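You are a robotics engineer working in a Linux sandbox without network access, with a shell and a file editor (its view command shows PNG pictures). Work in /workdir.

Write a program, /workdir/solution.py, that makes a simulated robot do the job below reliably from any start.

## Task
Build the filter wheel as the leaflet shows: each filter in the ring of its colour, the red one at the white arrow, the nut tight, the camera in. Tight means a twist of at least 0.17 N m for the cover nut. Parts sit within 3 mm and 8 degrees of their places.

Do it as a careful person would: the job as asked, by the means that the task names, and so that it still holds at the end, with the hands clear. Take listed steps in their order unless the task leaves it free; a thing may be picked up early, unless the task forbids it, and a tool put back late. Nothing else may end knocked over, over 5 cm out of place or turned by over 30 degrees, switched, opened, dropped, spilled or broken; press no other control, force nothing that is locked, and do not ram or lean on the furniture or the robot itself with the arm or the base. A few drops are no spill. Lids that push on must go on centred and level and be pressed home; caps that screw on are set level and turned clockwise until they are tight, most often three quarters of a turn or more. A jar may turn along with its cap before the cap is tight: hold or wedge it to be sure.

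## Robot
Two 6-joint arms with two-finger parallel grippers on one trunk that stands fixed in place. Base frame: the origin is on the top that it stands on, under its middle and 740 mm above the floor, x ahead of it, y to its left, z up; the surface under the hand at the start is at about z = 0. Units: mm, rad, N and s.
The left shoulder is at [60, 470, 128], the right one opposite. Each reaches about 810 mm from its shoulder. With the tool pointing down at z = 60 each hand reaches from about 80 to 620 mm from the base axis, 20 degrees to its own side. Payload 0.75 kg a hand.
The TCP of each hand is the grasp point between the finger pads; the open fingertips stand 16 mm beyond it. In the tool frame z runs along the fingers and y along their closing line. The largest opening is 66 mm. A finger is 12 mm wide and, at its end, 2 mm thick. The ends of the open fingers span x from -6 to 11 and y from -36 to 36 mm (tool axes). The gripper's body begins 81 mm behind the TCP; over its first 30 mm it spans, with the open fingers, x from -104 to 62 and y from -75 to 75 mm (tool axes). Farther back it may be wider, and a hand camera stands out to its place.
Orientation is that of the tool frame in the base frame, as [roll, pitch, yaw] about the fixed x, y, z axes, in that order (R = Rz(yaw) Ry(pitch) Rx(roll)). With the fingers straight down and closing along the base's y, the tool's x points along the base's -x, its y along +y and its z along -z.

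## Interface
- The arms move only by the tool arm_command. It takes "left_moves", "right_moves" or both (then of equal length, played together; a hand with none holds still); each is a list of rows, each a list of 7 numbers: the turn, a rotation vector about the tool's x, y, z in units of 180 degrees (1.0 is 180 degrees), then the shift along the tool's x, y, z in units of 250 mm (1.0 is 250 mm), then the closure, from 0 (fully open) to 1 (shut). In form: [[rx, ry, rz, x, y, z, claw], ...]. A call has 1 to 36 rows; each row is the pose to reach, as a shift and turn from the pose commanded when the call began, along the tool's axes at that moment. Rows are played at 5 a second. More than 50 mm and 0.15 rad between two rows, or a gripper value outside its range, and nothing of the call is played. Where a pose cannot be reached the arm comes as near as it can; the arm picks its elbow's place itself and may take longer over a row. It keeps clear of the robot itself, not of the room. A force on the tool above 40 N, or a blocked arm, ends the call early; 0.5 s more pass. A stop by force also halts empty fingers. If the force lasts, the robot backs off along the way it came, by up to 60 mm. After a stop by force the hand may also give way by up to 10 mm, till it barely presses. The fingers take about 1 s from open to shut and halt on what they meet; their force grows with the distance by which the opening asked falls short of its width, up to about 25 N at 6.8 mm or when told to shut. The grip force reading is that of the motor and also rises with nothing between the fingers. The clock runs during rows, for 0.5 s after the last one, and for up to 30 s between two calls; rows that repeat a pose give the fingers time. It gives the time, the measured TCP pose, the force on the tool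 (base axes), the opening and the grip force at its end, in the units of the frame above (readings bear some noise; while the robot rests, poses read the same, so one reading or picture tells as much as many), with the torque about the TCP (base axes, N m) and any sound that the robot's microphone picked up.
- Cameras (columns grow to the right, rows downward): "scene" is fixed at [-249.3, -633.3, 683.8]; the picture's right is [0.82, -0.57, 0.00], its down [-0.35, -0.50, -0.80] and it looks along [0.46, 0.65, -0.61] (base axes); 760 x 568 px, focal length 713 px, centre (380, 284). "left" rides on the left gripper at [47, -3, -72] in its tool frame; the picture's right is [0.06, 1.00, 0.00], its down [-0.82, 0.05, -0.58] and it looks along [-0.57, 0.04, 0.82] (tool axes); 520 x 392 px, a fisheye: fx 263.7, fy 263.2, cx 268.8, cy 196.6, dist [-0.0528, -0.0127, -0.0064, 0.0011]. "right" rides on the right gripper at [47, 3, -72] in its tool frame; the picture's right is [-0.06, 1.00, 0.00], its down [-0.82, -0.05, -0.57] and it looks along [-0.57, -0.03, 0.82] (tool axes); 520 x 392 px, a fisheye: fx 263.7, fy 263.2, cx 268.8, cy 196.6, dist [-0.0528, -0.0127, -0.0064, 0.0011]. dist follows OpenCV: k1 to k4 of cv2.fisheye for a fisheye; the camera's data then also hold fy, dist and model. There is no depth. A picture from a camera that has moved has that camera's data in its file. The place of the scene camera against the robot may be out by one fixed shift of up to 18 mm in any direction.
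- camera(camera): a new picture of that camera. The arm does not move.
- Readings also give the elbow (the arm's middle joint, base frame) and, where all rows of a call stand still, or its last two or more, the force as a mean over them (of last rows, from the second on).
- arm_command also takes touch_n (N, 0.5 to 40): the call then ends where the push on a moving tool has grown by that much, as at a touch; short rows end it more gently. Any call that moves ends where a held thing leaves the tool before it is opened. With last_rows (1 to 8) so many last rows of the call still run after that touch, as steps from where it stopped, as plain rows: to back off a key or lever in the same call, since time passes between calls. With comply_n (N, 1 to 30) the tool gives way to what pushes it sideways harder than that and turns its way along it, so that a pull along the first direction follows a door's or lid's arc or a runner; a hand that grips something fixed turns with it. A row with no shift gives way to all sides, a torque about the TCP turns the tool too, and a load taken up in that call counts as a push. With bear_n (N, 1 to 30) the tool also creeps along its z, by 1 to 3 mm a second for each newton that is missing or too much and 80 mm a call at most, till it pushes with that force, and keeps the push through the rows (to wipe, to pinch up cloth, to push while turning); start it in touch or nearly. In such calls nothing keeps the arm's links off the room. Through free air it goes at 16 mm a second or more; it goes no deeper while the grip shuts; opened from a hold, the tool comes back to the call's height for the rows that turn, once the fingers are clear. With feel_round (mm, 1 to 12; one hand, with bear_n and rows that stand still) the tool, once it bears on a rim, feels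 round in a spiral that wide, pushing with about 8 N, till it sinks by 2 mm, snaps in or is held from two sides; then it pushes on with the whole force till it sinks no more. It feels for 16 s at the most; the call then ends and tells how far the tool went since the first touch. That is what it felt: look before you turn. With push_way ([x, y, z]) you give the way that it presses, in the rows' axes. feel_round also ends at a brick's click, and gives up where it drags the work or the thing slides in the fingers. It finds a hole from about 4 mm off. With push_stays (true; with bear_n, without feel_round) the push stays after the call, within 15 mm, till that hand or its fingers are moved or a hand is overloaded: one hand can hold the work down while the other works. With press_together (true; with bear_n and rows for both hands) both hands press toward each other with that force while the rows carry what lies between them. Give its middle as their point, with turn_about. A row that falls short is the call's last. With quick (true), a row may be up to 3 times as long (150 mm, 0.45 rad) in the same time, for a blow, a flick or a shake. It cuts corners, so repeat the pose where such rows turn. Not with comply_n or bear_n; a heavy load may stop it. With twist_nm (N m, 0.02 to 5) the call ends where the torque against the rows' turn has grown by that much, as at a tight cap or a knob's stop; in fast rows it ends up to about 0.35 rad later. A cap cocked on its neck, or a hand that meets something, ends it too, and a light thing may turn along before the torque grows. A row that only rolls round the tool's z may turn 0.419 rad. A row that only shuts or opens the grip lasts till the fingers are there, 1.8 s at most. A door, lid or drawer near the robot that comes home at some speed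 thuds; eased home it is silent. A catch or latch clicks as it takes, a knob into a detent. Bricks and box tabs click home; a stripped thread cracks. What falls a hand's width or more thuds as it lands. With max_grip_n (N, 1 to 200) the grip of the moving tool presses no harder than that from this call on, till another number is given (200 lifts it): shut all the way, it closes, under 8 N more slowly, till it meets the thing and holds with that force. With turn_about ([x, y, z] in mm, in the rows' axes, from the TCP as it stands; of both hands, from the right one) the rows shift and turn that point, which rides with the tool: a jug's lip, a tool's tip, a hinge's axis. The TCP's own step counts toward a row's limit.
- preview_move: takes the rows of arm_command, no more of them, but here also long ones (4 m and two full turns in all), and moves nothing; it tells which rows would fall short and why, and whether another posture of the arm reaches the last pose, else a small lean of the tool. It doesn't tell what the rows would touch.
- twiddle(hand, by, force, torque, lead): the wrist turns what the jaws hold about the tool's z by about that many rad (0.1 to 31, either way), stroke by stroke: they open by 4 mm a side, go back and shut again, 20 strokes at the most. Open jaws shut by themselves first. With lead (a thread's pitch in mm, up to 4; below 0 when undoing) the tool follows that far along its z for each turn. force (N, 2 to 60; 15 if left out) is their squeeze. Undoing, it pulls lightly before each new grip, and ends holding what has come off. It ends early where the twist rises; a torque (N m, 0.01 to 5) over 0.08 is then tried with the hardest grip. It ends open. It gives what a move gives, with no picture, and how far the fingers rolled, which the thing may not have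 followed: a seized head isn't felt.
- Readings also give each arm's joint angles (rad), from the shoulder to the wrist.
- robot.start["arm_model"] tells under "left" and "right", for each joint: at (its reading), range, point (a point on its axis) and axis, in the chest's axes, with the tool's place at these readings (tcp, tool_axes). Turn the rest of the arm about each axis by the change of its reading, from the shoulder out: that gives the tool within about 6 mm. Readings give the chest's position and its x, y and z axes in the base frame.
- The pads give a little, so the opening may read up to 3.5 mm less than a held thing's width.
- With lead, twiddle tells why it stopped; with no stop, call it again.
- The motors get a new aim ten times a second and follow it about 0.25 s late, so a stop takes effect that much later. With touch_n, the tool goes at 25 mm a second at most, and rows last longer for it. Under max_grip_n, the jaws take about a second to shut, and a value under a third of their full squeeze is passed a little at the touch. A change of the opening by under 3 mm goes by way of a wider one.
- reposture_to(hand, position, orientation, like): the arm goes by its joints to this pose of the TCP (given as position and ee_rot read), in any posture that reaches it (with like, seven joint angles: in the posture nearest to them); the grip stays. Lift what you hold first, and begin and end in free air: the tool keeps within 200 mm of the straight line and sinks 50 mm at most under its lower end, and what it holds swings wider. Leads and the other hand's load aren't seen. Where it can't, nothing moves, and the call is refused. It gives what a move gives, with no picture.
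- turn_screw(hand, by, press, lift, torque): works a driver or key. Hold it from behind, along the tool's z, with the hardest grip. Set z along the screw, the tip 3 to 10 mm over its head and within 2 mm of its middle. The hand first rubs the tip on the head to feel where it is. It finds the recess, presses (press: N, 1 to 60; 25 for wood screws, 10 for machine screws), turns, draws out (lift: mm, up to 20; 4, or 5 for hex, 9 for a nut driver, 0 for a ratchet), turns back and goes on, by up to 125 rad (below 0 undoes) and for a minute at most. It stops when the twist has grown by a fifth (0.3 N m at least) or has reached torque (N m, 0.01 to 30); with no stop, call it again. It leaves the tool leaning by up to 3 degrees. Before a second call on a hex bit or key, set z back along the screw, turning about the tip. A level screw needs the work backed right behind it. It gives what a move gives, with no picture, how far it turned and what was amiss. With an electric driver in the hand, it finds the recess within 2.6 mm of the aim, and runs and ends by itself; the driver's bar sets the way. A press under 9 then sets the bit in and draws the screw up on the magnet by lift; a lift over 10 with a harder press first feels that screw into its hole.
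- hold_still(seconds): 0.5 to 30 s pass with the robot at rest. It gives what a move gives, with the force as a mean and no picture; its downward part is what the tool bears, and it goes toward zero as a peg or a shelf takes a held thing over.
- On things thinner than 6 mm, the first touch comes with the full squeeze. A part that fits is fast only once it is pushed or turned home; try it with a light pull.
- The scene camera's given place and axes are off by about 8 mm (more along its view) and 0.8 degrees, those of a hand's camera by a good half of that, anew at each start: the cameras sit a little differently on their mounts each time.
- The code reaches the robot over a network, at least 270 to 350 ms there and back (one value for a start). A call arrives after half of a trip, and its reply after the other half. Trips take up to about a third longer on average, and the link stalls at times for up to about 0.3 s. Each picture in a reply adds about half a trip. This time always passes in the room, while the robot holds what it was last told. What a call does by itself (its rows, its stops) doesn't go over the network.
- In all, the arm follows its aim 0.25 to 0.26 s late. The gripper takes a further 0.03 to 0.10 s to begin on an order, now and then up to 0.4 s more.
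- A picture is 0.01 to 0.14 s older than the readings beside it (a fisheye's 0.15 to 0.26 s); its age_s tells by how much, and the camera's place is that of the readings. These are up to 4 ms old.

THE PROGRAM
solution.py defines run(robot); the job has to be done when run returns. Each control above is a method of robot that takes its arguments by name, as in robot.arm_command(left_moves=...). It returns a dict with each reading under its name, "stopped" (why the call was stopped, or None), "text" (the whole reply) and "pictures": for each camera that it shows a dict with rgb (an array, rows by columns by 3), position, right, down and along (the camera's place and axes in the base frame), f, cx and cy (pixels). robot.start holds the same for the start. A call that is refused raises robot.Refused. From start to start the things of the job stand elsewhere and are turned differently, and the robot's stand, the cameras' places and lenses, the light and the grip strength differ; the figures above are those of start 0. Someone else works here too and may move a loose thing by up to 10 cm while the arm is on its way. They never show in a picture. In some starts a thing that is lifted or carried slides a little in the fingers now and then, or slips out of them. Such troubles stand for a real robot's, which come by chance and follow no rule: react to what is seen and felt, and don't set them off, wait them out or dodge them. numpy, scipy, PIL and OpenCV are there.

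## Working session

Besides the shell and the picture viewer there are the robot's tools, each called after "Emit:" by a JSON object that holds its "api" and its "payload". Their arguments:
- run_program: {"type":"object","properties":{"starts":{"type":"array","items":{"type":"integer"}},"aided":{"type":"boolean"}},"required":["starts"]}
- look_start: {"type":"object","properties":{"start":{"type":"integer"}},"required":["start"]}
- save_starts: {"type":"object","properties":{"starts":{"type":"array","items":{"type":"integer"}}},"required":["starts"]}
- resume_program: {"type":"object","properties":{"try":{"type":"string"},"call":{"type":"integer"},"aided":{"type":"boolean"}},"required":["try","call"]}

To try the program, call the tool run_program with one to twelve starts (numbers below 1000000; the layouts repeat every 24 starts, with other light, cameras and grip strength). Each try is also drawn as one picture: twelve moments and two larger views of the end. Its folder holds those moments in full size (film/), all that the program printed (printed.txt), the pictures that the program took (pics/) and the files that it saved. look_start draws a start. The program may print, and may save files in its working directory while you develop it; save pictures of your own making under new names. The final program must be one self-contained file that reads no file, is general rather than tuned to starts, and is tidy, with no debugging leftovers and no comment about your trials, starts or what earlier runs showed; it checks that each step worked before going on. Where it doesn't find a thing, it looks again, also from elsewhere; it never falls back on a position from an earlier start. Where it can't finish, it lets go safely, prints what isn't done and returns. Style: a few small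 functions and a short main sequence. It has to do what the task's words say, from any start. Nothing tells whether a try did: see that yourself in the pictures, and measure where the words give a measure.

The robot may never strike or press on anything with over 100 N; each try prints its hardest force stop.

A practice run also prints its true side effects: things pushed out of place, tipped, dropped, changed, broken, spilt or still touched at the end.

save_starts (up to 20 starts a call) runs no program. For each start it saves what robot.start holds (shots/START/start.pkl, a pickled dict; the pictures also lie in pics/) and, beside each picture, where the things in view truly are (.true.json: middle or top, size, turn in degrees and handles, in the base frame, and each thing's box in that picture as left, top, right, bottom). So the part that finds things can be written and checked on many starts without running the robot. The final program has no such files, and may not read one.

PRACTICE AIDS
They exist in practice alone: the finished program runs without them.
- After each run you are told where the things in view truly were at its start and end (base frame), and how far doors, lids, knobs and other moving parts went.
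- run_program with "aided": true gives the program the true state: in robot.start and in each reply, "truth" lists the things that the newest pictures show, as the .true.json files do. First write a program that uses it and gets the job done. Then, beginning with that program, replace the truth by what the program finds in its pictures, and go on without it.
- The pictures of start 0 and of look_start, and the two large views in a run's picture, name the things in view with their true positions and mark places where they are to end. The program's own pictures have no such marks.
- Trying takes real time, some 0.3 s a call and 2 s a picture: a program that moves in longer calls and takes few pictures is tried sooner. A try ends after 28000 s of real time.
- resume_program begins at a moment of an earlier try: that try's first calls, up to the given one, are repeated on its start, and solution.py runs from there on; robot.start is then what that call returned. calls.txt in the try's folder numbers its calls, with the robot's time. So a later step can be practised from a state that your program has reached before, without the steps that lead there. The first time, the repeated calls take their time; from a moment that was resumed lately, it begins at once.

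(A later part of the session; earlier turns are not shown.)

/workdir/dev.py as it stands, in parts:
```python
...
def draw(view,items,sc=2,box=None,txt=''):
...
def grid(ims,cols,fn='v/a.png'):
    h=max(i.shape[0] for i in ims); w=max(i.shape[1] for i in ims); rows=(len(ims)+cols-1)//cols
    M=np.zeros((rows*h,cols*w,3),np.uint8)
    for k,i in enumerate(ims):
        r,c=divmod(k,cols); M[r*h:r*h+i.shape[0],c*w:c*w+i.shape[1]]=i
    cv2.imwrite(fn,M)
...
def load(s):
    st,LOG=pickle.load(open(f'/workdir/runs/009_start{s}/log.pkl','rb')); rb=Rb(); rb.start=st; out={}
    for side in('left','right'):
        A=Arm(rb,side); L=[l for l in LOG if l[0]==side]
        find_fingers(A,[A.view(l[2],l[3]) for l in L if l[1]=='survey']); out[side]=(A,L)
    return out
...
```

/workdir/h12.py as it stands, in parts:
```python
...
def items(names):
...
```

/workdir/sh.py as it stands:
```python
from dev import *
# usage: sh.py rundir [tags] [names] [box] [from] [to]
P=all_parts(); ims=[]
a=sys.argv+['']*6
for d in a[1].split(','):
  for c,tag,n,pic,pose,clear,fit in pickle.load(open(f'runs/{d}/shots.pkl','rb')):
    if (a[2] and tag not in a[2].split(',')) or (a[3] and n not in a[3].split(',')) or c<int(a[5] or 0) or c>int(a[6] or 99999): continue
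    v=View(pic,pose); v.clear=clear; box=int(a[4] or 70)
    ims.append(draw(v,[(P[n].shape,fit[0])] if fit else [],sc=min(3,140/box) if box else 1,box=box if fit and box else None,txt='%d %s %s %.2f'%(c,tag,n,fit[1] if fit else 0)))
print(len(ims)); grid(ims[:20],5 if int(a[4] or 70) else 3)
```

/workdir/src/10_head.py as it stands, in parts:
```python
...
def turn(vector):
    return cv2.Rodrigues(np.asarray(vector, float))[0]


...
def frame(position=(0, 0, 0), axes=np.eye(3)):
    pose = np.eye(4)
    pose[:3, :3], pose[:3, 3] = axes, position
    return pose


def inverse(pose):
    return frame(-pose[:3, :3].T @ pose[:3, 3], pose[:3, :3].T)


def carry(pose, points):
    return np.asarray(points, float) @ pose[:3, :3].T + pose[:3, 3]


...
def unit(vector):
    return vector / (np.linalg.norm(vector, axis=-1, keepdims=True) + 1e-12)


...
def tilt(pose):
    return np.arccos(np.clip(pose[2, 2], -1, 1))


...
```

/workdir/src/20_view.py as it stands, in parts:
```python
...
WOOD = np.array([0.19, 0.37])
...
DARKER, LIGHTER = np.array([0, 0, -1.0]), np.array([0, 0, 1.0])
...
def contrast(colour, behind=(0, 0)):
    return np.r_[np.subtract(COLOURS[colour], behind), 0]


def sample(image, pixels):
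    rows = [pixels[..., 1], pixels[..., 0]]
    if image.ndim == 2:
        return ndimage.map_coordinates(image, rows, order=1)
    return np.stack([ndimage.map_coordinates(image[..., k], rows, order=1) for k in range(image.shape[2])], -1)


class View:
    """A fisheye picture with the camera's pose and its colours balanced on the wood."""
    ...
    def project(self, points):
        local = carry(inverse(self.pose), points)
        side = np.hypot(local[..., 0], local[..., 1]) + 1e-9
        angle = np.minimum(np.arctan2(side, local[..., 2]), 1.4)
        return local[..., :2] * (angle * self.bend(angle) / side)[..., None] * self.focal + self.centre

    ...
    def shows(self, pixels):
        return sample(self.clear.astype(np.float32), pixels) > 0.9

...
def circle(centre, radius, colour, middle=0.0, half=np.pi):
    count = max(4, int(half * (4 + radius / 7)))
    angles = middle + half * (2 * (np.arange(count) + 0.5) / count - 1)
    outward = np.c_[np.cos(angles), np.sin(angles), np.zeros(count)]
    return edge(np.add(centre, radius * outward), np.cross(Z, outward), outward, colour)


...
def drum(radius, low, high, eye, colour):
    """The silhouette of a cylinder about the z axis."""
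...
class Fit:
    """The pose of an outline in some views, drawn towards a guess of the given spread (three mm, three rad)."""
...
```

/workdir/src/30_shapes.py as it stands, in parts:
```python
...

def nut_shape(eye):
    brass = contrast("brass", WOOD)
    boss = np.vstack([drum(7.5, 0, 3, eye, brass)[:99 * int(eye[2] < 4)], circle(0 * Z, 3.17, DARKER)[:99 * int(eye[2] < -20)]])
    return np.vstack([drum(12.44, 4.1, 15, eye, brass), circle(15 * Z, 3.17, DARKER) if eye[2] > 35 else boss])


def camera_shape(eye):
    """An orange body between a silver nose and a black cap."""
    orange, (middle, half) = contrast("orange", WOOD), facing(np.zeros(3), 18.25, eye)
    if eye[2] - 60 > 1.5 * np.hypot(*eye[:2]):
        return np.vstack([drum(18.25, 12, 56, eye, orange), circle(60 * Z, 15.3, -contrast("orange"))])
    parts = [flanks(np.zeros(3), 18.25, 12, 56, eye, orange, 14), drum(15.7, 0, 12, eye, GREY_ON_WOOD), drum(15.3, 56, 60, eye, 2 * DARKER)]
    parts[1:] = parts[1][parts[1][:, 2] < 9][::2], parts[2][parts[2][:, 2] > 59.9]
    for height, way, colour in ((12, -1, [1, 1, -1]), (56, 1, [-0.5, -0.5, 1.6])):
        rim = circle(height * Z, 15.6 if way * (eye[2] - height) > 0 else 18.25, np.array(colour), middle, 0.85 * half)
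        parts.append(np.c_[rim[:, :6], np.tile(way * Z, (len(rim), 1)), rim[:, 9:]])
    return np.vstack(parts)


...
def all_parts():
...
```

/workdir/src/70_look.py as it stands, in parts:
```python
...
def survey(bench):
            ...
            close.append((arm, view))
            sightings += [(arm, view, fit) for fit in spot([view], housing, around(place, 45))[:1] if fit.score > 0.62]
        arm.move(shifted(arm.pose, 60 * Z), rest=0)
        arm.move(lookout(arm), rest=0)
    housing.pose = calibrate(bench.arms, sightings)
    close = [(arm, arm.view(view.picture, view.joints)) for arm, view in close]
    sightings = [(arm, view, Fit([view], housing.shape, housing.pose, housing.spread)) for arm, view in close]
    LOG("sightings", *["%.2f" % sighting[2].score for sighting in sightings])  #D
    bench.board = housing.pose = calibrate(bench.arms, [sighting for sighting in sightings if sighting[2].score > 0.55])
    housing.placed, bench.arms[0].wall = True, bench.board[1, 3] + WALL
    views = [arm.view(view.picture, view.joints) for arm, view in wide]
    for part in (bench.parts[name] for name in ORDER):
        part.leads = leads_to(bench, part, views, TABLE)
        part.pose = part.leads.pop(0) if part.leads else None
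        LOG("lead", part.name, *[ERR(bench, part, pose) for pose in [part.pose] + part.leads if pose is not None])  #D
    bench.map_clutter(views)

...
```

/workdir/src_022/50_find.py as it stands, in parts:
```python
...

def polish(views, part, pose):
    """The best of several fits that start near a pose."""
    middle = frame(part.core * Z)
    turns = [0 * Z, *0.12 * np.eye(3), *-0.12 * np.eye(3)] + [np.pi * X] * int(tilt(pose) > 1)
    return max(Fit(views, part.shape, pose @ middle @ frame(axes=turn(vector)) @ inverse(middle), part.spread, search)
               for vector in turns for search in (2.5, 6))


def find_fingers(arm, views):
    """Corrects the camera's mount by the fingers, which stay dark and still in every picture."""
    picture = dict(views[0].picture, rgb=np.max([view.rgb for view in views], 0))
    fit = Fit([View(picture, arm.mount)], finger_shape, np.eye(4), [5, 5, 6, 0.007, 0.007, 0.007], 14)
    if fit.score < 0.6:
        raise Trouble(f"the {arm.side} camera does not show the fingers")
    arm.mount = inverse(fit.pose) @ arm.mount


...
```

View /workdir/v/a.png

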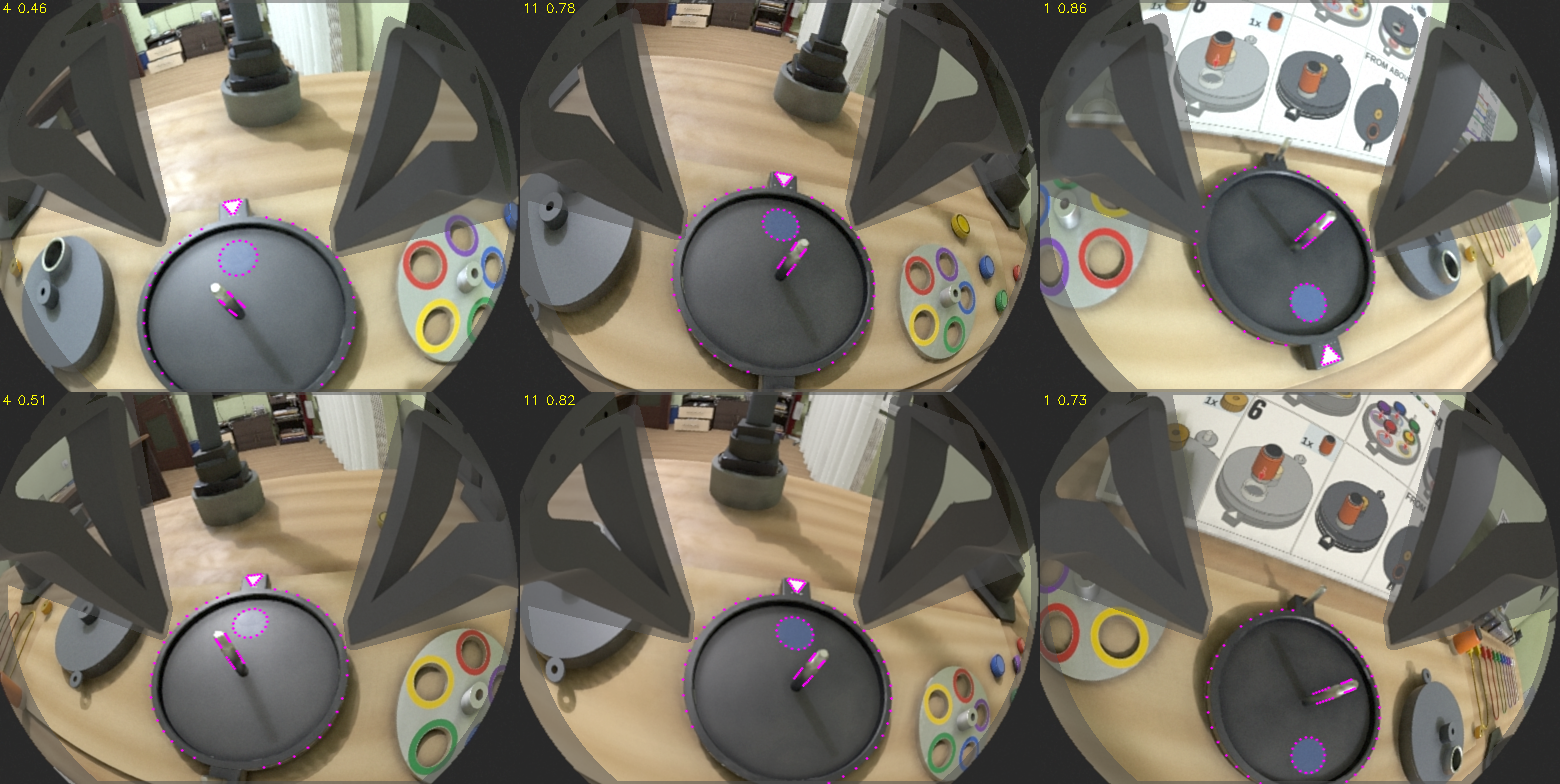

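```bash
cd /workdir && export OMP_NUM_THREADS=1 && sed -i 's/if sighting\[2\].score > 0.55\])/if sighting[2].score > 0.42])/' src/70_look.py && grep -n "nut" runs/024_start12/log.txt | grep -v "refit\|regrip\|in hand" | cut -c1-200 | head -20; python3 sh.py 024_start12,024_start7 find,hover nut 32
```

```text
9:  73  156 lead nut err [ 157.9 -114.5   12.6] tilt 91.0/90 err [1.4 0.5 5.4] tilt 93.4/90 err [147.1 -51.    8.4] tilt 87.9/90
296: 530  954 ===== nut 1
297: 534  963 find nut [ 373.3 -475.6   21.9] 0.48 err [ 159.8 -112.1    1.7] tilt 84.4/90 0 | err [122.5 -46.4   7.4] tilt 95.5/90
298: 538  973 find nut [ 336.8 -412.2   16.9] 0.30 err [126.9 -52.9  10.4] tilt 91.2/90 0 | err [ 2.4 -0.8  8.5] tilt 88.7/90
299: 542  983 find nut [ 216.3 -366.8   17.8] 0.56 err [ 1.  -0.9  2.9] tilt 89.8/90 2 | err [ 1.  -4.7  4. ] tilt 96.9/90 | err [-24.2 -75.9   5.3] tilt 78.3/90 | err [-0.  -1.   7.1] tilt 92.7/90 | 
305: 556 1008 TROUBLE the nut part is not properly in the fingers
306: 562 1021 ===== nut 2
310: 571 1037 find nut [ 214.6 -365.8    9. ] 0.79 err [-0.4 -0.6  2.4] tilt 90.5/90 2 | err [ 0.1 -0.9  5.5] tilt 94.0/90 | err [-20.5 -69.7   5.3] tilt 102.5/90 | err [-0.1 -1.6  4.5] tilt 92.2/90 |
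316: 593 1074 TROUBLE the nut part is not properly in the fingers
317: 600 1088 ===== nut 3
321: 609 1112 find nut [ 214.3 -365.1    9. ] 0.58 err [-0.7 -0.6 -1.3] tilt 91.3/90 2 | err [-0.7 -3.6  2.5] tilt 92.9/90 | err [-1.5 -4.5  4.7] tilt 91.3/90 | err [113.1 -42.7  10. ] tilt 77.1/90
327: 626 1144 TROUBLE the nut part is not properly in the fingers
328: 632 1157 ===== nut 4
332: 641 1174 find nut [ 215.2 -366.5    8.7] 0.53 err [ 1.  -1.3  5.2] tilt 89.8/90 2 | err [ 1.3 -5.5  6.6] tilt 94.0/90 | err [109.6 -46.    8.7] tilt 88.8/90 | err [ 1.3 -1.   8.9] tilt 85.6/90
338: 662 1207 TROUBLE the nut part is not properly in the fingers
339: 668 1220 ===== nut 5
343: 676 1239 find nut [ 214.3 -366.7    9.1] 0.62 err [ 0.5 -4.8  1.2] tilt 88.4/90 2 | err [-1.8 -2.3 -1.5] tilt 93.6/90 | err [-2.1 -4.4  5.5] tilt 91.0/90 | err [ 44.3 -53.8   4.6] tilt 99.6/90
354: 702 1287 ===== nut 6
357: 709 1300 find nut [ 199.8 -200.4   16.1] 0.71 err [-0.7 -1.5 -2.4] tilt 6.7/180 2 | err [-0.1 -1.5 -3.1] tilt 2.4/180 | err [ 0.1 -0.9 -3.9] tilt 7.1/180
363: 722 1324 TROUBLE the nut part is not properly in the fingers
31
```

View /workdir/v/a.png

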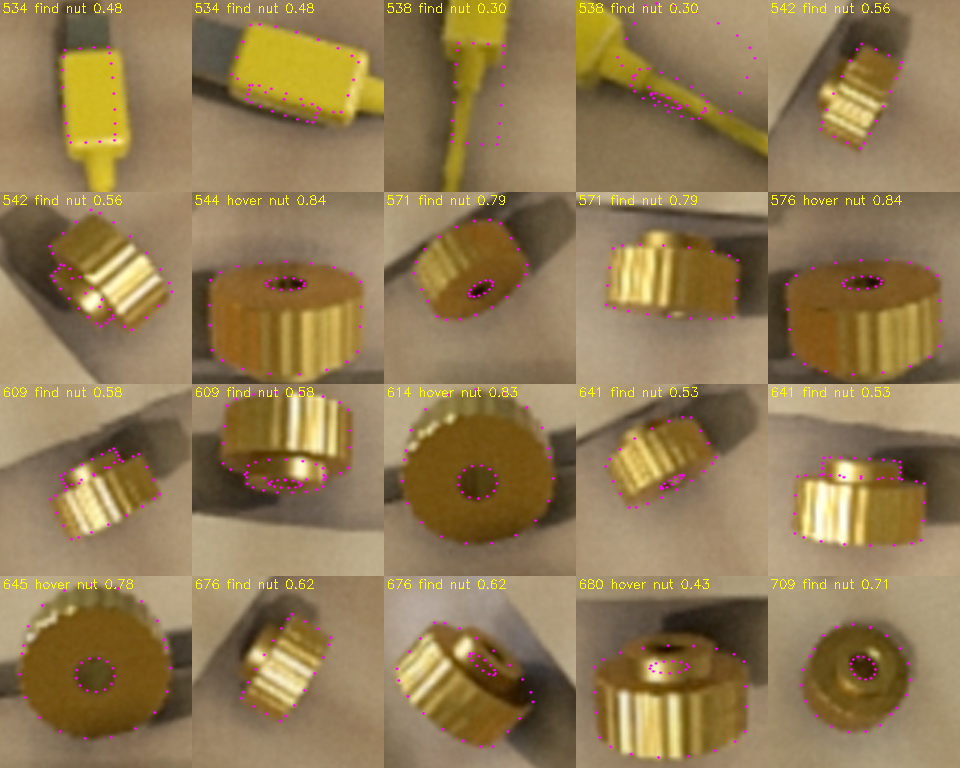

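```bash
cd /workdir && export OMP_NUM_THREADS=1 && sed -n 299,375p runs/024_start12/log.txt | grep -v "refit\|find" | cut -c1-170; python3 sh.py 024_start12 hand nut 70 0 790
```

```text
 542  983 cost 463.6 lean 0.0 None
 542  983 cost 14.3 lean 50.4 [ 199.7 -199.9    6.6]
 544  994 hover 0.60 0.84 err [ 1.1 -0.2  3.1] tilt 90.1/90
 554 1006 at grip [  1.9 -10.8  13.5   0.4  -0.   -0. ]
 556 1008 in hand nut 0.80 [-1.4 -0.1  0.3 -0.1 -0.6  0.9] open 0.0
 556 1008 TROUBLE the nut part is not properly in the fingers
 562 1021 ===== nut 2
 566 1028   review cover [-0.2  0.1  0.1] tilt 0.1 yaw 0.2 ([275.0, 10.0, 41.0], -90.0, 0, [25.0, 56.0])
 566 1028   housing ([265.0, 10.0, 39.0], -90.0, 0, [9.0, 68.0])
 571 1037 cost 466.7 lean 0.0 None
 571 1037 cost 19.2 lean 50.4 [ 199.7 -199.9    6.6]
 576 1054 hover 0.54 0.84 err [-0.4  0.8  1.7] tilt 90.2/90
 591 1072 at grip [  1.3 -13.3  17.9  -0.1  -0.2  -0.1]
 593 1074 in hand nut 0.75 [-0.9 -0.1 -0.7 -0.  -0.   0.2] open 0.0
 593 1074 TROUBLE the nut part is not properly in the fingers
 600 1088 ===== nut 3
 604 1098   review cover [ 0.2 -0.3  0.2] tilt 0.2 yaw 0.1 ([275.0, 10.0, 41.0], -90.0, 0, [25.0, 56.0])
 604 1098   housing ([265.0, 10.0, 39.0], -90.0, 0, [9.0, 68.0])
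 609 1112 cost 476.6 lean 0.0 None
 609 1112 cost 18.9 lean 45.8 [ 199.7 -199.9    6.6]
 614 1130 hover 0.59 0.83 err [-1.1 -0.4  1.9] tilt 91.5/90
 624 1142 at grip [  4.  -13.7  13.6  -0.3  -0.5  -0. ]
 626 1144 in hand nut 0.75 [-1.2  0.3  0.8  0.4 -1.2  2.5] open 0.0
 626 1144 TROUBLE the nut part is not properly in the fingers
 632 1157 ===== nut 4
 636 1166   review cover [-0.5  0.2  0. ] tilt 0.3 yaw 0.2 ([275.0, 10.0, 41.0], -90.0, 0, [25.0, 56.0])
 636 1166   housing ([265.0, 10.0, 39.0], -90.0, 0, [9.0, 68.0])
 641 1174 cost 443.6 lean 0.0 None
 641 1174 cost 9.9 lean 41.3 [ 199.7 -199.9    6.6]
 645 1187 hover 0.56 0.78 err [ 0.8 -1.4  3.9] tilt 89.1/90
 660 1205 at grip [  2.8 -17.1  16.3  -0.    0.1   0.1]
 662 1207 in hand nut 0.73 [-1.2 -0.   0.5  0.  -2.9  0.1] open 0.0
 662 1207 TROUBLE the nut part is not properly in the fingers
 668 1220 ===== nut 5
 672 1228   review cover [ 0.1 -0.1 -0.1] tilt 0.3 yaw 0.1 ([275.0, 10.0, 41.0], -90.0, 0, [25.0, 56.0])
 672 1228   housing ([265.0, 10.0, 39.0], -90.0, 0, [9.0, 68.0])
 676 1239 cost 445.2 lean 0.0 None
 676 1239 cost 25.5 lean 50.4 [ 199.7 -199.9    6.6]
 680 1251 hover 0.49 0.43 err [ 0.3 -4.9  1.2] tilt 87.6/90
 687 1262 at grip [-0.3 -0.3  0.   0.4  0.4  0.4]
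 689 1264 in hand nut 0.50 [-1.1  0.  -0.8  0.1 -2.7 -1. ] open 23.8
 694 1274 in hand nut 0.61 [-0.  -0.  -0.4 -0.1  0.7  0.5] open 23.8
 696 1278     down 4.3 [-1.1  0.5  4.1 -0.3 -0.   0.1] [-0.1, 0.5, 1.0]
 697 1279     down 1.3 [-0.6 -0.1  0.9 -0.3 -0.2  0.1] [-0.5, -1.8, -0.1]
 698 1280     down -1.7 [-0.4 -0.5  0.4 -0.3 -0.3  0.2] [-1.3, -1.4, 3.5]
 699 1281     down -4.7 [ 0.2 -0.5 -0.  -0.4 -0.5  0.1] [-2.7, -1.2, 9.9]
 702 1287 ===== nut 6
 702 1287 no clear way
 702 1287 detour 170
 709 1300 cost 1.0 lean 0.0 None
 711 1309 hover 0.63 0.67 err [-0.6 -1.1 -2.9] tilt 6.1/180
 718 1320 at grip [-0.  -0.3 -0.6 -0.1  0.   0.2]
 720 1321 in hand nut 0.49 [-0.6  0.1  0.1  0.2  0.1 -0. ] open 23.8
 722 1324 in hand nut 0.09 [ 0.9 -0.1  0.9 -0.1 -2.9 -0. ] open 16.3
 722 1324 TROUBLE the nut part is not properly in the fingers
 723 1325    > arm_command stopped in row 1 (right hand): the held thing left the tool; the commanded pose is now the measured one
 728 1336 ===== nut 7
 732 1345   review cover [ 0.3  0.1 -0.2] tilt 0.3 yaw 0.2 ([275.0, 10.0, 41.0], -90.0, 0, [25.0, 56.0])
 732 1345   housing ([265.0, 10.0, 39.0], -90.0, 0, [9.0, 68.0])
 736 1354 cost 0.8 lean 0.0 None
 738 1360 hover 0.65 0.69 err [-0.3 -0.6 -2. ] tilt 4.0/180
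 748 1374 at grip [ 1.5  2.5  2.5  0.6 -0.2 -0.1]
 750 1376 in hand nut 0.59 [ 0.7 -0.1  0.9  0.   5.4 -0. ] open 23.3
 752 1378 in hand nut 0.49 [ 0.1 -0.1 -0.1 -0.1 -0.   0.1] open 23.3
 754 1382 in hand nut 0.57 [-0.3  0.1  0.4  0.  -0.1 -0. ] open 23.3
12
```

View /workdir/v/a.png

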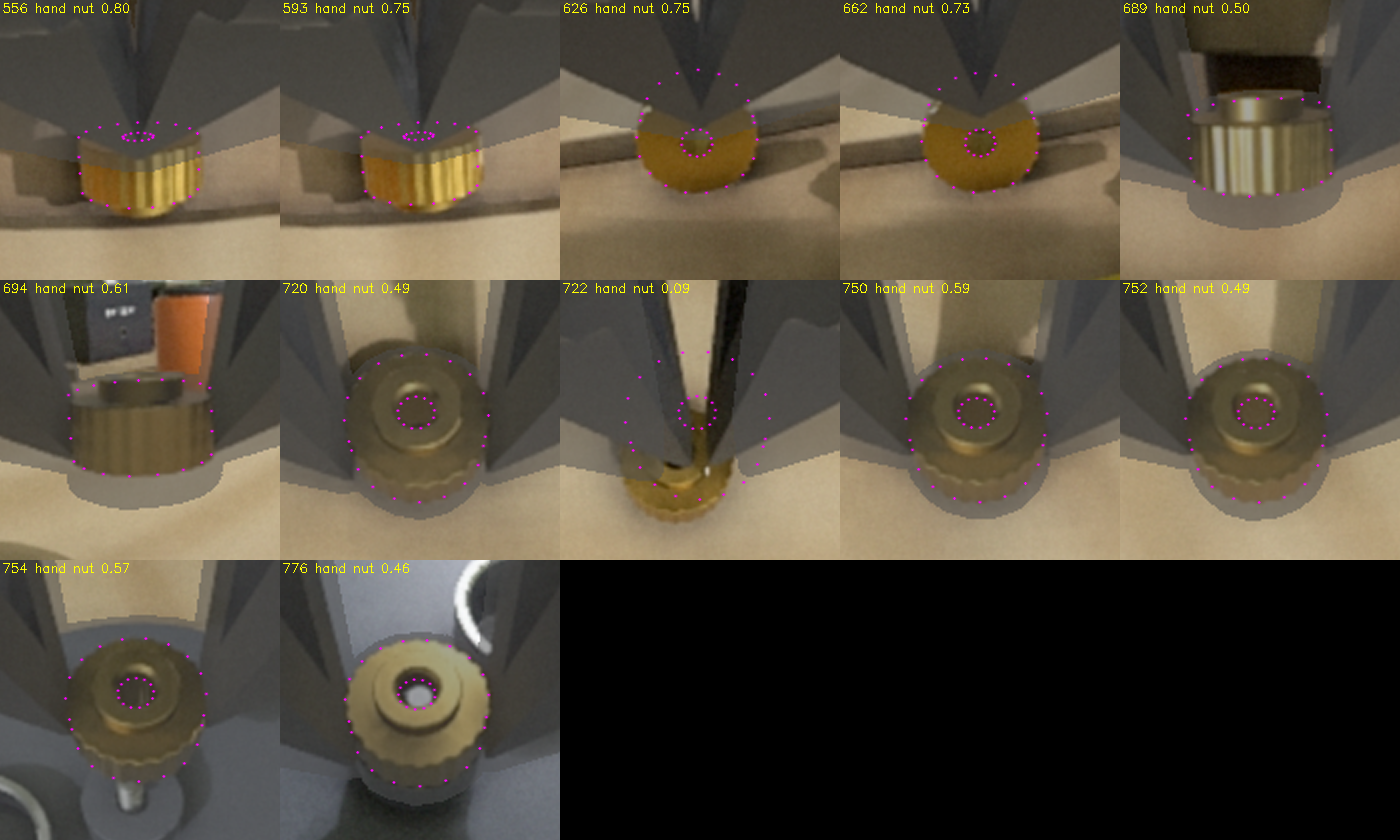

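```bash
cd /workdir && export OMP_NUM_THREADS=1 && cat > d5.py <<'E'
from dev import *
import os
if not os.path.exists('v/nuts.pkl'):
    out=[]
    for d in sorted(glob.glob('runs/*/shots.pkl')):
        if '016_start2' in d: continue
        try: S=pickle.load(open(d,'rb'))
        except Exception as e: continue
        n=0
        for c,tag,name,pic,pose,clear,fit in S:
            if name=='nut' and fit and (tag in('find','hover') or (tag in ('hand','refit') and (n:=n+1)<4)): out.append((d[5:-10],c,tag,pic,pose,clear,fit))
    pickle.dump(out,open('v/nuts.pkl','wb'))
N=pickle.load(open('v/nuts.pkl','rb'))
def rough(v,pose):
    eye=carry(inverse(pose),v.pose[:3,3]); z=15 if eye[2]>9.5 else 4.1
    ang=np.arange(24)*np.pi/12; pts=np.linspace(5,10.5,7)[:,None,None]*np.c_[np.cos(ang),np.sin(ang),0*ang]+z*Z
    px=v.project(carry(pose,pts)); t=sample(v.tone[...,2],px); ok=v.shows(px).all(0)
    r=np.ptp(t,axis=0)[ok]
    return np.degrees(np.arcsin(unit(eye-z*Z)[2])), (np.percentile(r,[25,50,75]) if ok.sum()>5 else None)
if __name__=='__main__':
  ims=[]
  for d,c,tag,pic,pose,clear,fit in N:
    if tag=='hand': continue
    v=View(pic,pose); v.clear=clear; e,r=rough(v,fit[0])
    print(d,c,tag,'%.2f'%fit[1],'tilt %.0f'%np.degrees(tilt(fit[0])),'el %.0f'%e,r)
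E
python3 d5.py | awk '{print}' | cut -c1-90 | head -150
```

```text
011_start10 205 hover 0.79 tilt 0 el 81 [0.02 0.03 0.04]
011_start10 205 hover 0.79 tilt 0 el 75 [0.02 0.02 0.03]
011_start10 205 hover 0.79 tilt 0 el 70 [0.02 0.02 0.03]
011_start13 204 hover 0.84 tilt 0 el 66 [0.03 0.04 0.05]
011_start13 204 hover 0.84 tilt 0 el 74 [0.02 0.03 0.04]
011_start13 204 hover 0.84 tilt 0 el 69 [0.03 0.04 0.06]
011_start22 216 hover 0.85 tilt 0 el 82 [0.02 0.02 0.03]
011_start22 216 hover 0.85 tilt 0 el 73 [0.01 0.02 0.03]
011_start22 216 hover 0.85 tilt 0 el 68 [0.02 0.04 0.04]
016_start10 524 find 0.81 tilt 1 el 81 [0.01 0.02 0.03]
016_start10 524 find 0.81 tilt 1 el 76 [0.02 0.03 0.04]
016_start10 526 hover 0.81 tilt 1 el 69 [0.02 0.03 0.04]
016_start13 366 find 0.82 tilt 1 el 66 [0.04 0.05 0.06]
016_start13 366 find 0.82 tilt 1 el 72 [0.02 0.03 0.03]
016_start13 368 hover 0.85 tilt 1 el 68 [0.04 0.04 0.06]
016_start8 366 find 0.39 tilt 83 el 9 [0.01 0.05 0.12]
016_start8 366 find 0.39 tilt 83 el -5 [0.01 0.02 0.02]
016_start8 370 find 0.27 tilt 98 el 12 [0.05 0.08 0.1 ]
016_start8 370 find 0.27 tilt 98 el 1 None
016_start8 374 find 0.40 tilt 84 el 7 [0.02 0.03 0.08]
016_start8 374 find 0.40 tilt 84 el -7 [0.01 0.02 0.04]
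016_start8 378 find 0.29 tilt 94 el -8 [0.01 0.01 0.02]
016_start8 378 find 0.29 tilt 94 el 8 [0.03 0.04 0.07]
016_start8 382 find 0.25 tilt 93 el 14 [0.02 0.05 0.09]
016_start8 382 find 0.25 tilt 93 el 0 [0.02 0.06 0.07]
016_start8 386 find 0.32 tilt 95 el -7 [0.01 0.02 0.04]
016_start8 386 find 0.32 tilt 95 el 8 [0.03 0.07 0.1 ]
016_start8 390 find 0.32 tilt 93 el -6 [0.   0.01 0.01]
016_start8 390 find 0.32 tilt 93 el 9 [0.02 0.03 0.06]
016_start8 394 find 0.31 tilt 86 el 21 [0.02 0.1  0.27]
016_start8 394 find 0.31 tilt 86 el 8 [0.03 0.07 0.12]
016_start8 398 find 0.42 tilt 84 el 9 [0.01 0.04 0.09]
016_start8 398 find 0.42 tilt 84 el -5 [0.01 0.01 0.02]
016_start8 402 find 0.46 tilt 83 el 10 [0.01 0.05 0.1 ]
016_start8 402 find 0.46 tilt 83 el -5 [0.01 0.01 0.02]
016_start8 406 find 0.36 tilt 85 el 21 [0.02 0.07 0.24]
016_start8 406 find 0.36 tilt 85 el 8 [0.01 0.05 0.15]
016_start8 410 find 0.43 tilt 84 el 9 [0.02 0.05 0.08]
016_start8 410 find 0.43 tilt 84 el -5 [0.01 0.01 0.02]
016_start8 414 find 0.42 tilt 83 el 9 [0.02 0.05 0.12]
016_start8 414 find 0.42 tilt 83 el -6 [0.01 0.02 0.04]
016_start8 440 find 0.80 tilt 2 el 80 [0.01 0.02 0.03]
016_start8 440 find 0.80 tilt 2 el 85 [0.03 0.04 0.04]
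016_start8 445 hover 0.83 tilt 2 el 70 [0.02 0.04 0.05]
021_start15 77 find 0.86 tilt 2 el 64 [0.03 0.05 0.09]
021_start15 77 find 0.86 tilt 2 el 67 [0.02 0.03 0.03]
021_start16 77 find 0.88 tilt 2 el 67 [0.04 0.05 0.07]
021_start16 77 find 0.88 tilt 2 el 72 [0.02 0.02 0.03]
021_start7 77 find 0.73 tilt 88 el 1 [0.08 0.13 0.19]
021_start7 77 find 0.73 tilt 88 el 3 [0.08 0.1  0.15]
021_start7 81 hover 0.80 tilt 90 el 60 [0.09 0.1  0.14]
021_start7 110 find 0.89 tilt 0 el 72 [0.02 0.02 0.03]
021_start7 110 find 0.89 tilt 0 el 74 [0.02 0.03 0.04]
022_start1 401 find 0.77 tilt 1 el 66 [0.02 0.03 0.04]
022_start1 401 find 0.77 tilt 1 el 72 [0.01 0.02 0.03]
022_start1 403 hover 0.87 tilt 2 el 66 [0.03 0.03 0.04]
022_start2 382 find 0.84 tilt 0 el 81 [0.02 0.02 0.04]
022_start2 382 find 0.84 tilt 0 el 83 [0.02 0.03 0.03]
022_start2 387 hover 0.88 tilt 2 el 71 [0.03 0.04 0.06]
022_start3 381 find 0.77 tilt 1 el 78 [0.04 0.05 0.08]
022_start3 381 find 0.77 tilt 1 el 82 [0.03 0.04 0.06]
022_start3 383 hover 0.78 tilt 2 el 87 [0.02 0.02 0.04]
022_start3 402 find 0.86 tilt 2 el 67 [0.02 0.03 0.04]
022_start3 402 find 0.86 tilt 2 el 71 [0.03 0.04 0.05]
022_start3 404 hover 0.86 tilt 1 el 64 [0.03 0.03 0.04]
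022_start3 536 find 0.73 tilt 4 el 43 [0.03 0.04 0.05]
022_start3 536 find 0.73 tilt 4 el 69 [0.03 0.04 0.04]
022_start3 538 hover 0.84 tilt 2 el 67 [0.03 0.04 0.06]
024_start12 534 find 0.48 tilt 84 el 4 [0.01 0.01 0.01]
024_start12 534 find 0.48 tilt 84 el -7 [0.02 0.04 0.06]
024_start12 538 find 0.30 tilt 91 el 1 [0.05 0.06 0.1 ]
024_start12 538 find 0.30 tilt 91 el -16 [0.06 0.12 0.17]
024_start12 542 find 0.56 tilt 90 el 3 [0.04 0.07 0.1 ]
024_start12 542 find 0.56 tilt 90 el -8 [0.07 0.16 0.27]
024_start12 544 hover 0.84 tilt 90 el 19 [0.03 0.04 0.07]
024_start12 571 find 0.79 tilt 90 el 26 [0.07 0.08 0.11]
024_start12 571 find 0.79 tilt 90 el 6 [0.06 0.11 0.14]
024_start12 576 hover 0.84 tilt 91 el 19 [0.03 0.04 0.06]
024_start12 609 find 0.58 tilt 91 el -2 [0.13 0.28 0.32]
024_start12 609 find 0.58 tilt 91 el -16 [0.16 0.26 0.46]
024_start12 614 hover 0.83 tilt 91 el 62 [0.02 0.03 0.07]
024_start12 641 find 0.53 tilt 90 el 11 [0.12 0.17 0.21]
024_start12 641 find 0.53 tilt 90 el -5 [0.12 0.2  0.29]
024_start12 645 hover 0.78 tilt 91 el 65 [0.02 0.03 0.08]
024_start12 676 find 0.62 tilt 88 el 4 [0.2  0.25 0.29]
024_start12 676 find 0.62 tilt 88 el 17 [0.17 0.48 0.75]
024_start12 680 hover 0.43 tilt 90 el 18 [0.23 0.4  0.54]
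024_start12 709 find 0.71 tilt 7 el 54 [0.16 0.2  0.31]
024_start12 709 find 0.71 tilt 7 el 74 [0.21 0.26 0.31]
024_start12 711 hover 0.67 tilt 6 el 71 [0.25 0.29 0.35]
024_start12 736 find 0.65 tilt 7 el 46 [0.13 0.26 0.43]
024_start12 736 find 0.65 tilt 7 el 68 [0.16 0.23 0.3 ]
024_start12 738 hover 0.69 tilt 3 el 76 [0.13 0.18 0.23]
024_start15 565 find 0.87 tilt 1 el 64 [0.03 0.04 0.05]
024_start15 565 find 0.87 tilt 1 el 68 [0.02 0.02 0.03]
024_start15 567 hover 0.83 tilt 1 el 67 [0.03 0.04 0.05]
024_start5 368 find 0.78 tilt 3 el 79 [0.03 0.04 0.05]
024_start5 368 find 0.78 tilt 3 el 84 [0.02 0.03 0.03]
024_start5 373 hover 0.81 tilt 2 el 67 [0.   0.01 0.02]
024_start7 405 find 0.70 tilt 90 el 0 [0.02 0.07 0.17]
024_start7 405 find 0.70 tilt 90 el 1 [0.08 0.12 0.16]
024_start7 409 hover 0.82 tilt 89 el 62 [0.08 0.09 0.12]
024_start7 439 find 0.84 tilt 1 el 67 [0.02 0.03 0.04]
024_start7 439 find 0.84 tilt 1 el 74 [0.03 0.04 0.04]
024_start7 441 hover 0.85 tilt 1 el 68 [0.03 0.03 0.04]
```

```bash
cd /workdir && export OMP_NUM_THREADS=1 && python3 - <<'E'
p='src/30_shapes.py'; s=open(p).read()
a=s.index('def nut_shape'); b=s.index('def camera_shape')
s=s[:a]+'''def nut_shape(eye):
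    """A head on a boss; of the boss only what stands out from the head."""
    brass = contrast("brass", WOOD)
    boss, hole = drum(7, 0, 4.1, eye, brass), circle(15 * Z * (eye[2] > 0), 3.17, DARKER)
    crossing = boss[:, :2] + (eye[:2] - boss[:, :2]) * (4.1 - boss[:, 2:3]) / (eye[2] - boss[:, 2:3])
    boss = boss[np.linalg.norm(crossing, axis=1) > 13.5]
    return np.vstack([drum(12.44, 4.1, 15, eye, brass), boss] + [hole] * int(abs(eye[2] - 7.5) > 28))


'''+s[b:]
open(p,'w').write(s)
p='src/50_find.py'; s=open(p).read()
a=s.index('def polish'); b=s.index('def find_fingers')
s=s[:a]+'''def turned(part, pose, vector):
    """The pose turned about the part's middle, in the part's axes."""
    return pose @ frame(part.core * Z, turn(vector)) @ frame(-part.core * Z)


def polish(views, part, pose):
    """The best of several fits that start near a pose; a part on its side may point either way."""
    turns = [0 * Z, *0.12 * np.eye(3), *-0.12 * np.eye(3)] + [np.pi * X] * int(1 < tilt(pose) < 2.2)
    return max(Fit(views, part.shape, turned(part, pose, vector), part.spread, search) for vector in turns for search in (2.5, 6))


def reversed_nut(views, pose):
    """Whether the views show the nut's boss where its plain top should be, or the other way round."""
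    spokes = np.linspace(5, 10.5, 7)[:, None, None] * circle(0 * Z, 1, DARKER)[:, :3]
    doubt = 0
    for view in views:
        rise = unit(carry(inverse(pose), view.pose[:3, 3]) - 9.5 * Z)[2]
        pixels = view.project(carry(pose, spokes + (15 if rise > 0 else 4.1) * Z))
        relief = np.ptp(sample(view.tone[..., 2], pixels), axis=0)[view.shows(pixels).all(0)]
        if abs(rise) > 0.25 and len(relief) > 5:
            doubt += rise * (np.median(relief) - 0.14)
    return doubt > 0


'''+s[b:]
open(p,'w').write(s)
E
cat > d6.py <<'E'
from d5 import *
P=all_parts()['nut']; G={}
for d,c,tag,pic,pose,clear,fit in N:
    if tag in('find','hover') and d[:3]>='021':
        v=View(pic,pose); v.clear=clear; G.setdefault((d,c,tag),[[],fit])[0].append(v)
ims=[]
for k,(vs,fit) in G.items():
    if fit[1]<0.42 or (tilt(fit[0])<0.5 and k[0]!='024_start12' and k[1]%3): continue
    f=[max(Fit(vs,P.shape,turned(P,turned(P,fit[0],r*X),t),P.spread,s) for s in (2.5,6) for t in [0*Z,.12*X,-.12*X,.12*Y,-.12*Y]) for r in (0,np.pi)]
    print(*k,'%.2f'%fit[1],'tilt %.0f'%np.degrees(tilt(fit[0])),'same %.2f flipped %.2f'%(f[0].score,f[1].score),reversed_nut(vs,f[0].pose),reversed_nut(vs,f[1].pose))
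    if tilt(fit[0])>1 and k[2]=='find': ims+=[draw(v,[(P.shape,max(f).pose)],sc=3,box=32,txt=str(k[1])) for v in vs]
grid(ims,6)
E
python3 d6.py
```

```text
021_start7 77 find 0.73 tilt 88 same 0.73 flipped 0.47 False False
021_start7 81 hover 0.80 tilt 90 same 0.83 flipped 0.82 False True
022_start2 387 hover 0.88 tilt 2 same 0.93 flipped 0.82 False True
022_start3 381 find 0.77 tilt 1 same 0.74 flipped 0.71 False True
022_start3 402 find 0.86 tilt 2 same 0.85 flipped 0.74 False True
024_start12 534 find 0.48 tilt 84 same 0.49 flipped 0.39 False False
024_start12 542 find 0.56 tilt 90 same 0.68 flipped 0.44 False False
024_start12 544 hover 0.84 tilt 90 same 0.86 flipped 0.45 False False
024_start12 571 find 0.79 tilt 90 same 0.73 flipped 0.47 False True
024_start12 576 hover 0.84 tilt 91 same 0.83 flipped 0.44 False False
024_start12 609 find 0.58 tilt 91 same 0.59 flipped 0.42 False True
024_start12 614 hover 0.83 tilt 91 same 0.86 flipped 0.78 False True
024_start12 641 find 0.53 tilt 90 same 0.57 flipped 0.41 False False
024_start12 645 hover 0.78 tilt 91 same 0.79 flipped 0.77 False True
024_start12 676 find 0.62 tilt 88 same 0.50 flipped 0.65 True False
024_start12 680 hover 0.43 tilt 90 same 0.43 flipped 0.60 False False
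024_start12 709 find 0.71 tilt 7 same 0.70 flipped 0.73 True False
024_start12 711 hover 0.67 tilt 6 same 0.70 flipped 0.75 True False
024_start12 736 find 0.65 tilt 7 same 0.66 flipped 0.72 True False
024_start12 738 hover 0.69 tilt 3 same 0.73 flipped 0.75 True False
024_start15 567 hover 0.83 tilt 1 same 0.88 flipped 0.87 False True
024_start7 405 find 0.70 tilt 90 same 0.67 flipped 0.46 False False
024_start7 409 hover 0.82 tilt 89 same 0.83 flipped 0.82 False True
024_start7 441 hover 0.85 tilt 1 same 0.89 flipped 0.81 False True
```

View /workdir/v/a.png

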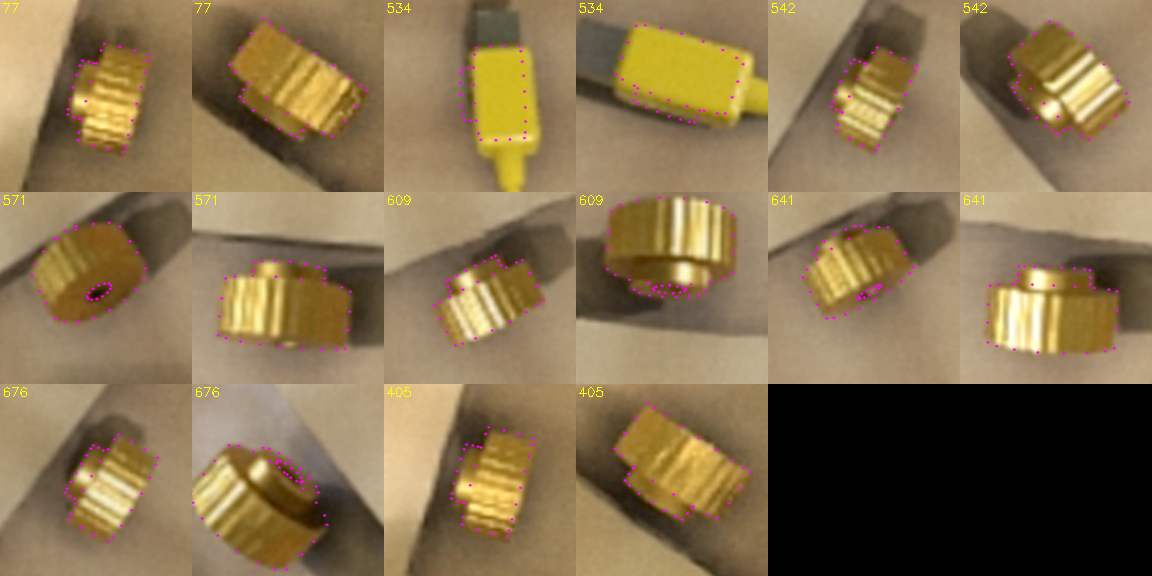

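```bash
cd /workdir && python3 - <<'E'
import pickle,glob,collections,re
o=pickle.load(open(sorted(glob.glob('runs/*/probe.pkl'))[-1],'rb'))
C=collections.OrderedDict()
for x in o: C.setdefault(re.sub(r'[-\d.]+','#',x[-1])[:400],x[-1])
for k,v in list(C.items())[:8]: print(repr(v[:600]),'\n')
print(len(C))
E
cat stage.py; grep -n "camera" runs/024_start15/log.txt | sed -n 1,40p | cut -c1-170; grep -n "   > " runs/024_start15/log.txt runs/024_start7/log.txt | cut -c1-250 | grep -v "sank\|twist"
```

```text
"right hand would fall short: row 28, 29, 30, 31, 32, 33, 34, 35 (row 28: the arm would meet the robot's body; short by 5.0 mm and 0.0 rad; no clear posture reaches the last pose from here)" 

"right hand would fall short: row 30, 31, 32, 33, 34, 35 (row 30: the arm would meet the robot's body; short by 7.0 mm and 0.0 rad; no clear posture reaches the last pose from here)" 

"right hand would fall short: row 27, 28, 29, 30, 31, 32, 33, 34, 35 (row 27: the arm would meet the robot's body; short by 6.0 mm and 0.0 rad; no clear posture reaches the last pose from here)" 

"right hand would fall short: row 29, 30, 31, 32, 33, 34, 35 (row 29: the arm would meet the robot's body; short by 5.0 mm and 0.0 rad; no clear posture reaches the last pose from here)" 

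"right hand would fall short: row 24, 25, 26, 27, 28, 29, 30, 31, 32, 33, 34, 35 (row 24: the arm would meet the robot's body; short by 3.0 mm and 0.0 rad; no clear posture reaches the last pose from here)" 

"right hand would fall short: row 19, 20, 21, 22, 23, 24, 25, 26, 27, 28, 29, 30, 31, 32, 33, 34, 35 (row 19: the arm would meet the robot's body; short by 3.0 mm and 0.0 rad; no clear posture reaches the last pose from here)" 

"right hand would fall short: row 16, 17, 18, 19, 20, 21, 22, 23, 24, 25, 26, 27, 28, 29, 30, 31, 32, 33, 34, 35 (row 16: the arm would meet the robot's body; short by 5.0 mm and 0.0 rad; no clear posture reaches the last pose from here)" 

"right hand would fall short: row 25, 26, 27, 28, 29, 30, 31, 32, 33, 34, 35 (row 25: the arm would meet the robot's body; short by 5.0 mm and 0.0 rad; no clear posture reaches the last pose from here)" 

32

def build(bench):
    for name in ('nut','camera'):
        part=bench.parts[name]; bench.failures=0
        for k in range(4):
            LOG("=====",name,k); SAVE(bench)
            try:
                arm,views=find(bench,part)
                if tilt(part.pose)<0.3: LOG('upright',TRUE(name)); break
                grip,place=bench.plan(arm,part)
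                grasp(bench, arm, part, grip, views)
                set_down(bench, arm, place)
            except (Trouble, bench.refused) as trouble:
                LOG("TROUBLE", trouble); let_go(bench); bench.failures+=1
    return []
10:  73  158 lead camera err [ 5.3  0.6 -2.3] tilt 97.3/90
412: 721 1265 ===== camera 1
413: 725 1273 find camera [ 422.4 -281.6   14.7] 0.48 err [ 3.8  2.7 -1.2] tilt 92.8/90 2 | err [ 4.   2.7 -1.5] tilt 93.0/90 | err [15.8  4.  -3.4] tilt 89.6/90
419: 741 1301 in hand camera 0.13 [-0.7  0.  -1.1 -0.1 -1.2 -1.3] open 36.0
420: 741 1301 TROUBLE the camera part is not properly in the fingers
423: 750 1320 ===== camera 2
427: 755 1327 ===== camera 3
430: 762 1344 find camera [ 206.8 -352.   102. ] 0.26 err [ 2.1  0.7 54.6] tilt 2.3/0 0 | err [ 4.4 -3.  -0. ] tilt 1.8/0
431: 766 1352 find camera [ 207.8 -357.3   43. ] 0.74 err [ 4.6 -2.6  0.5] tilt 2.3/0 0
435: 779 1375 in hand camera 0.51 [ 2.9  0.4  0.1  0.5  3.2 -0.2] open 35.7
436: 781 1377 in hand camera 0.56 [-0.1  0.1  0.1 -0.1 -0.   0.1] open 35.7
437: 785 1383 in hand camera 0.58 [ 0.2  0.1  0.3 -0.1  0.3  0. ] open 35.7
446: 804 1411   refit camera 0.57 [-0.7  0.5  0.6 -0.5  1.4  4. ]
449: 804 1411   review camera [-0.9  0.1 -0.9] tilt 1.1 yaw 0.0 ([225.0, -39.0, 74.0], 156.0, 0, [44.0, 104.0])
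runs/024_start15/log.txt:403: 712 1248    > arm_command stopped in row 7 (right hand): the torque grew by the amount asked; the commanded pose is now the measured one
runs/024_start15/log.txt:421: 748 1316    > arm_command the right forearm leant on something, up to 8 N stops so far: 1, the hardest at 47 N stopped in row 6 (right hand): the force on the tool passed its limit at 47 N (the readings are from after th
runs/024_start15/log.txt:422: 750 1320    > arm_command the right forearm leant on something, up to 47 N stops so far: 2, the hardest at 47 N stopped in row 5 (right hand): the arm was blocked (forearm on something outside); the commanded pose is now
runs/024_start15/log.txt:424: 752 1324    > arm_command the right forearm leant on something, up to 55 N hardest press of base, trunk or arm so far: 54 N stops so far: 3, the hardest at 47 N stopped in row 5 (right hand): the arm was blocked (forearm
runs/024_start15/log.txt:426: 755 1327    > arm_command the right forearm leant on something, up to 46 N hardest press of base, trunk or arm so far: 54 N stops so far: 4, the hardest at 47 N stopped in row 3 (right hand): the arm was blocked (forearm
runs/024_start7/log.txt:310: 571 1070    > arm_command head pan, tilt: [-0.012, 1.11] stopped in row 5 (right hand): the torque grew by the amount asked; the commanded pose is now the measured one
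runs/024_start7/log.txt:329: 607 1140    > arm_command head pan, tilt: [-0.012, 1.11] stops so far: 1, the hardest at 48 N stopped in row 4 (right hand): the force on the tool passed its limit at 48 N (the readings are from after the stop); the comma
```

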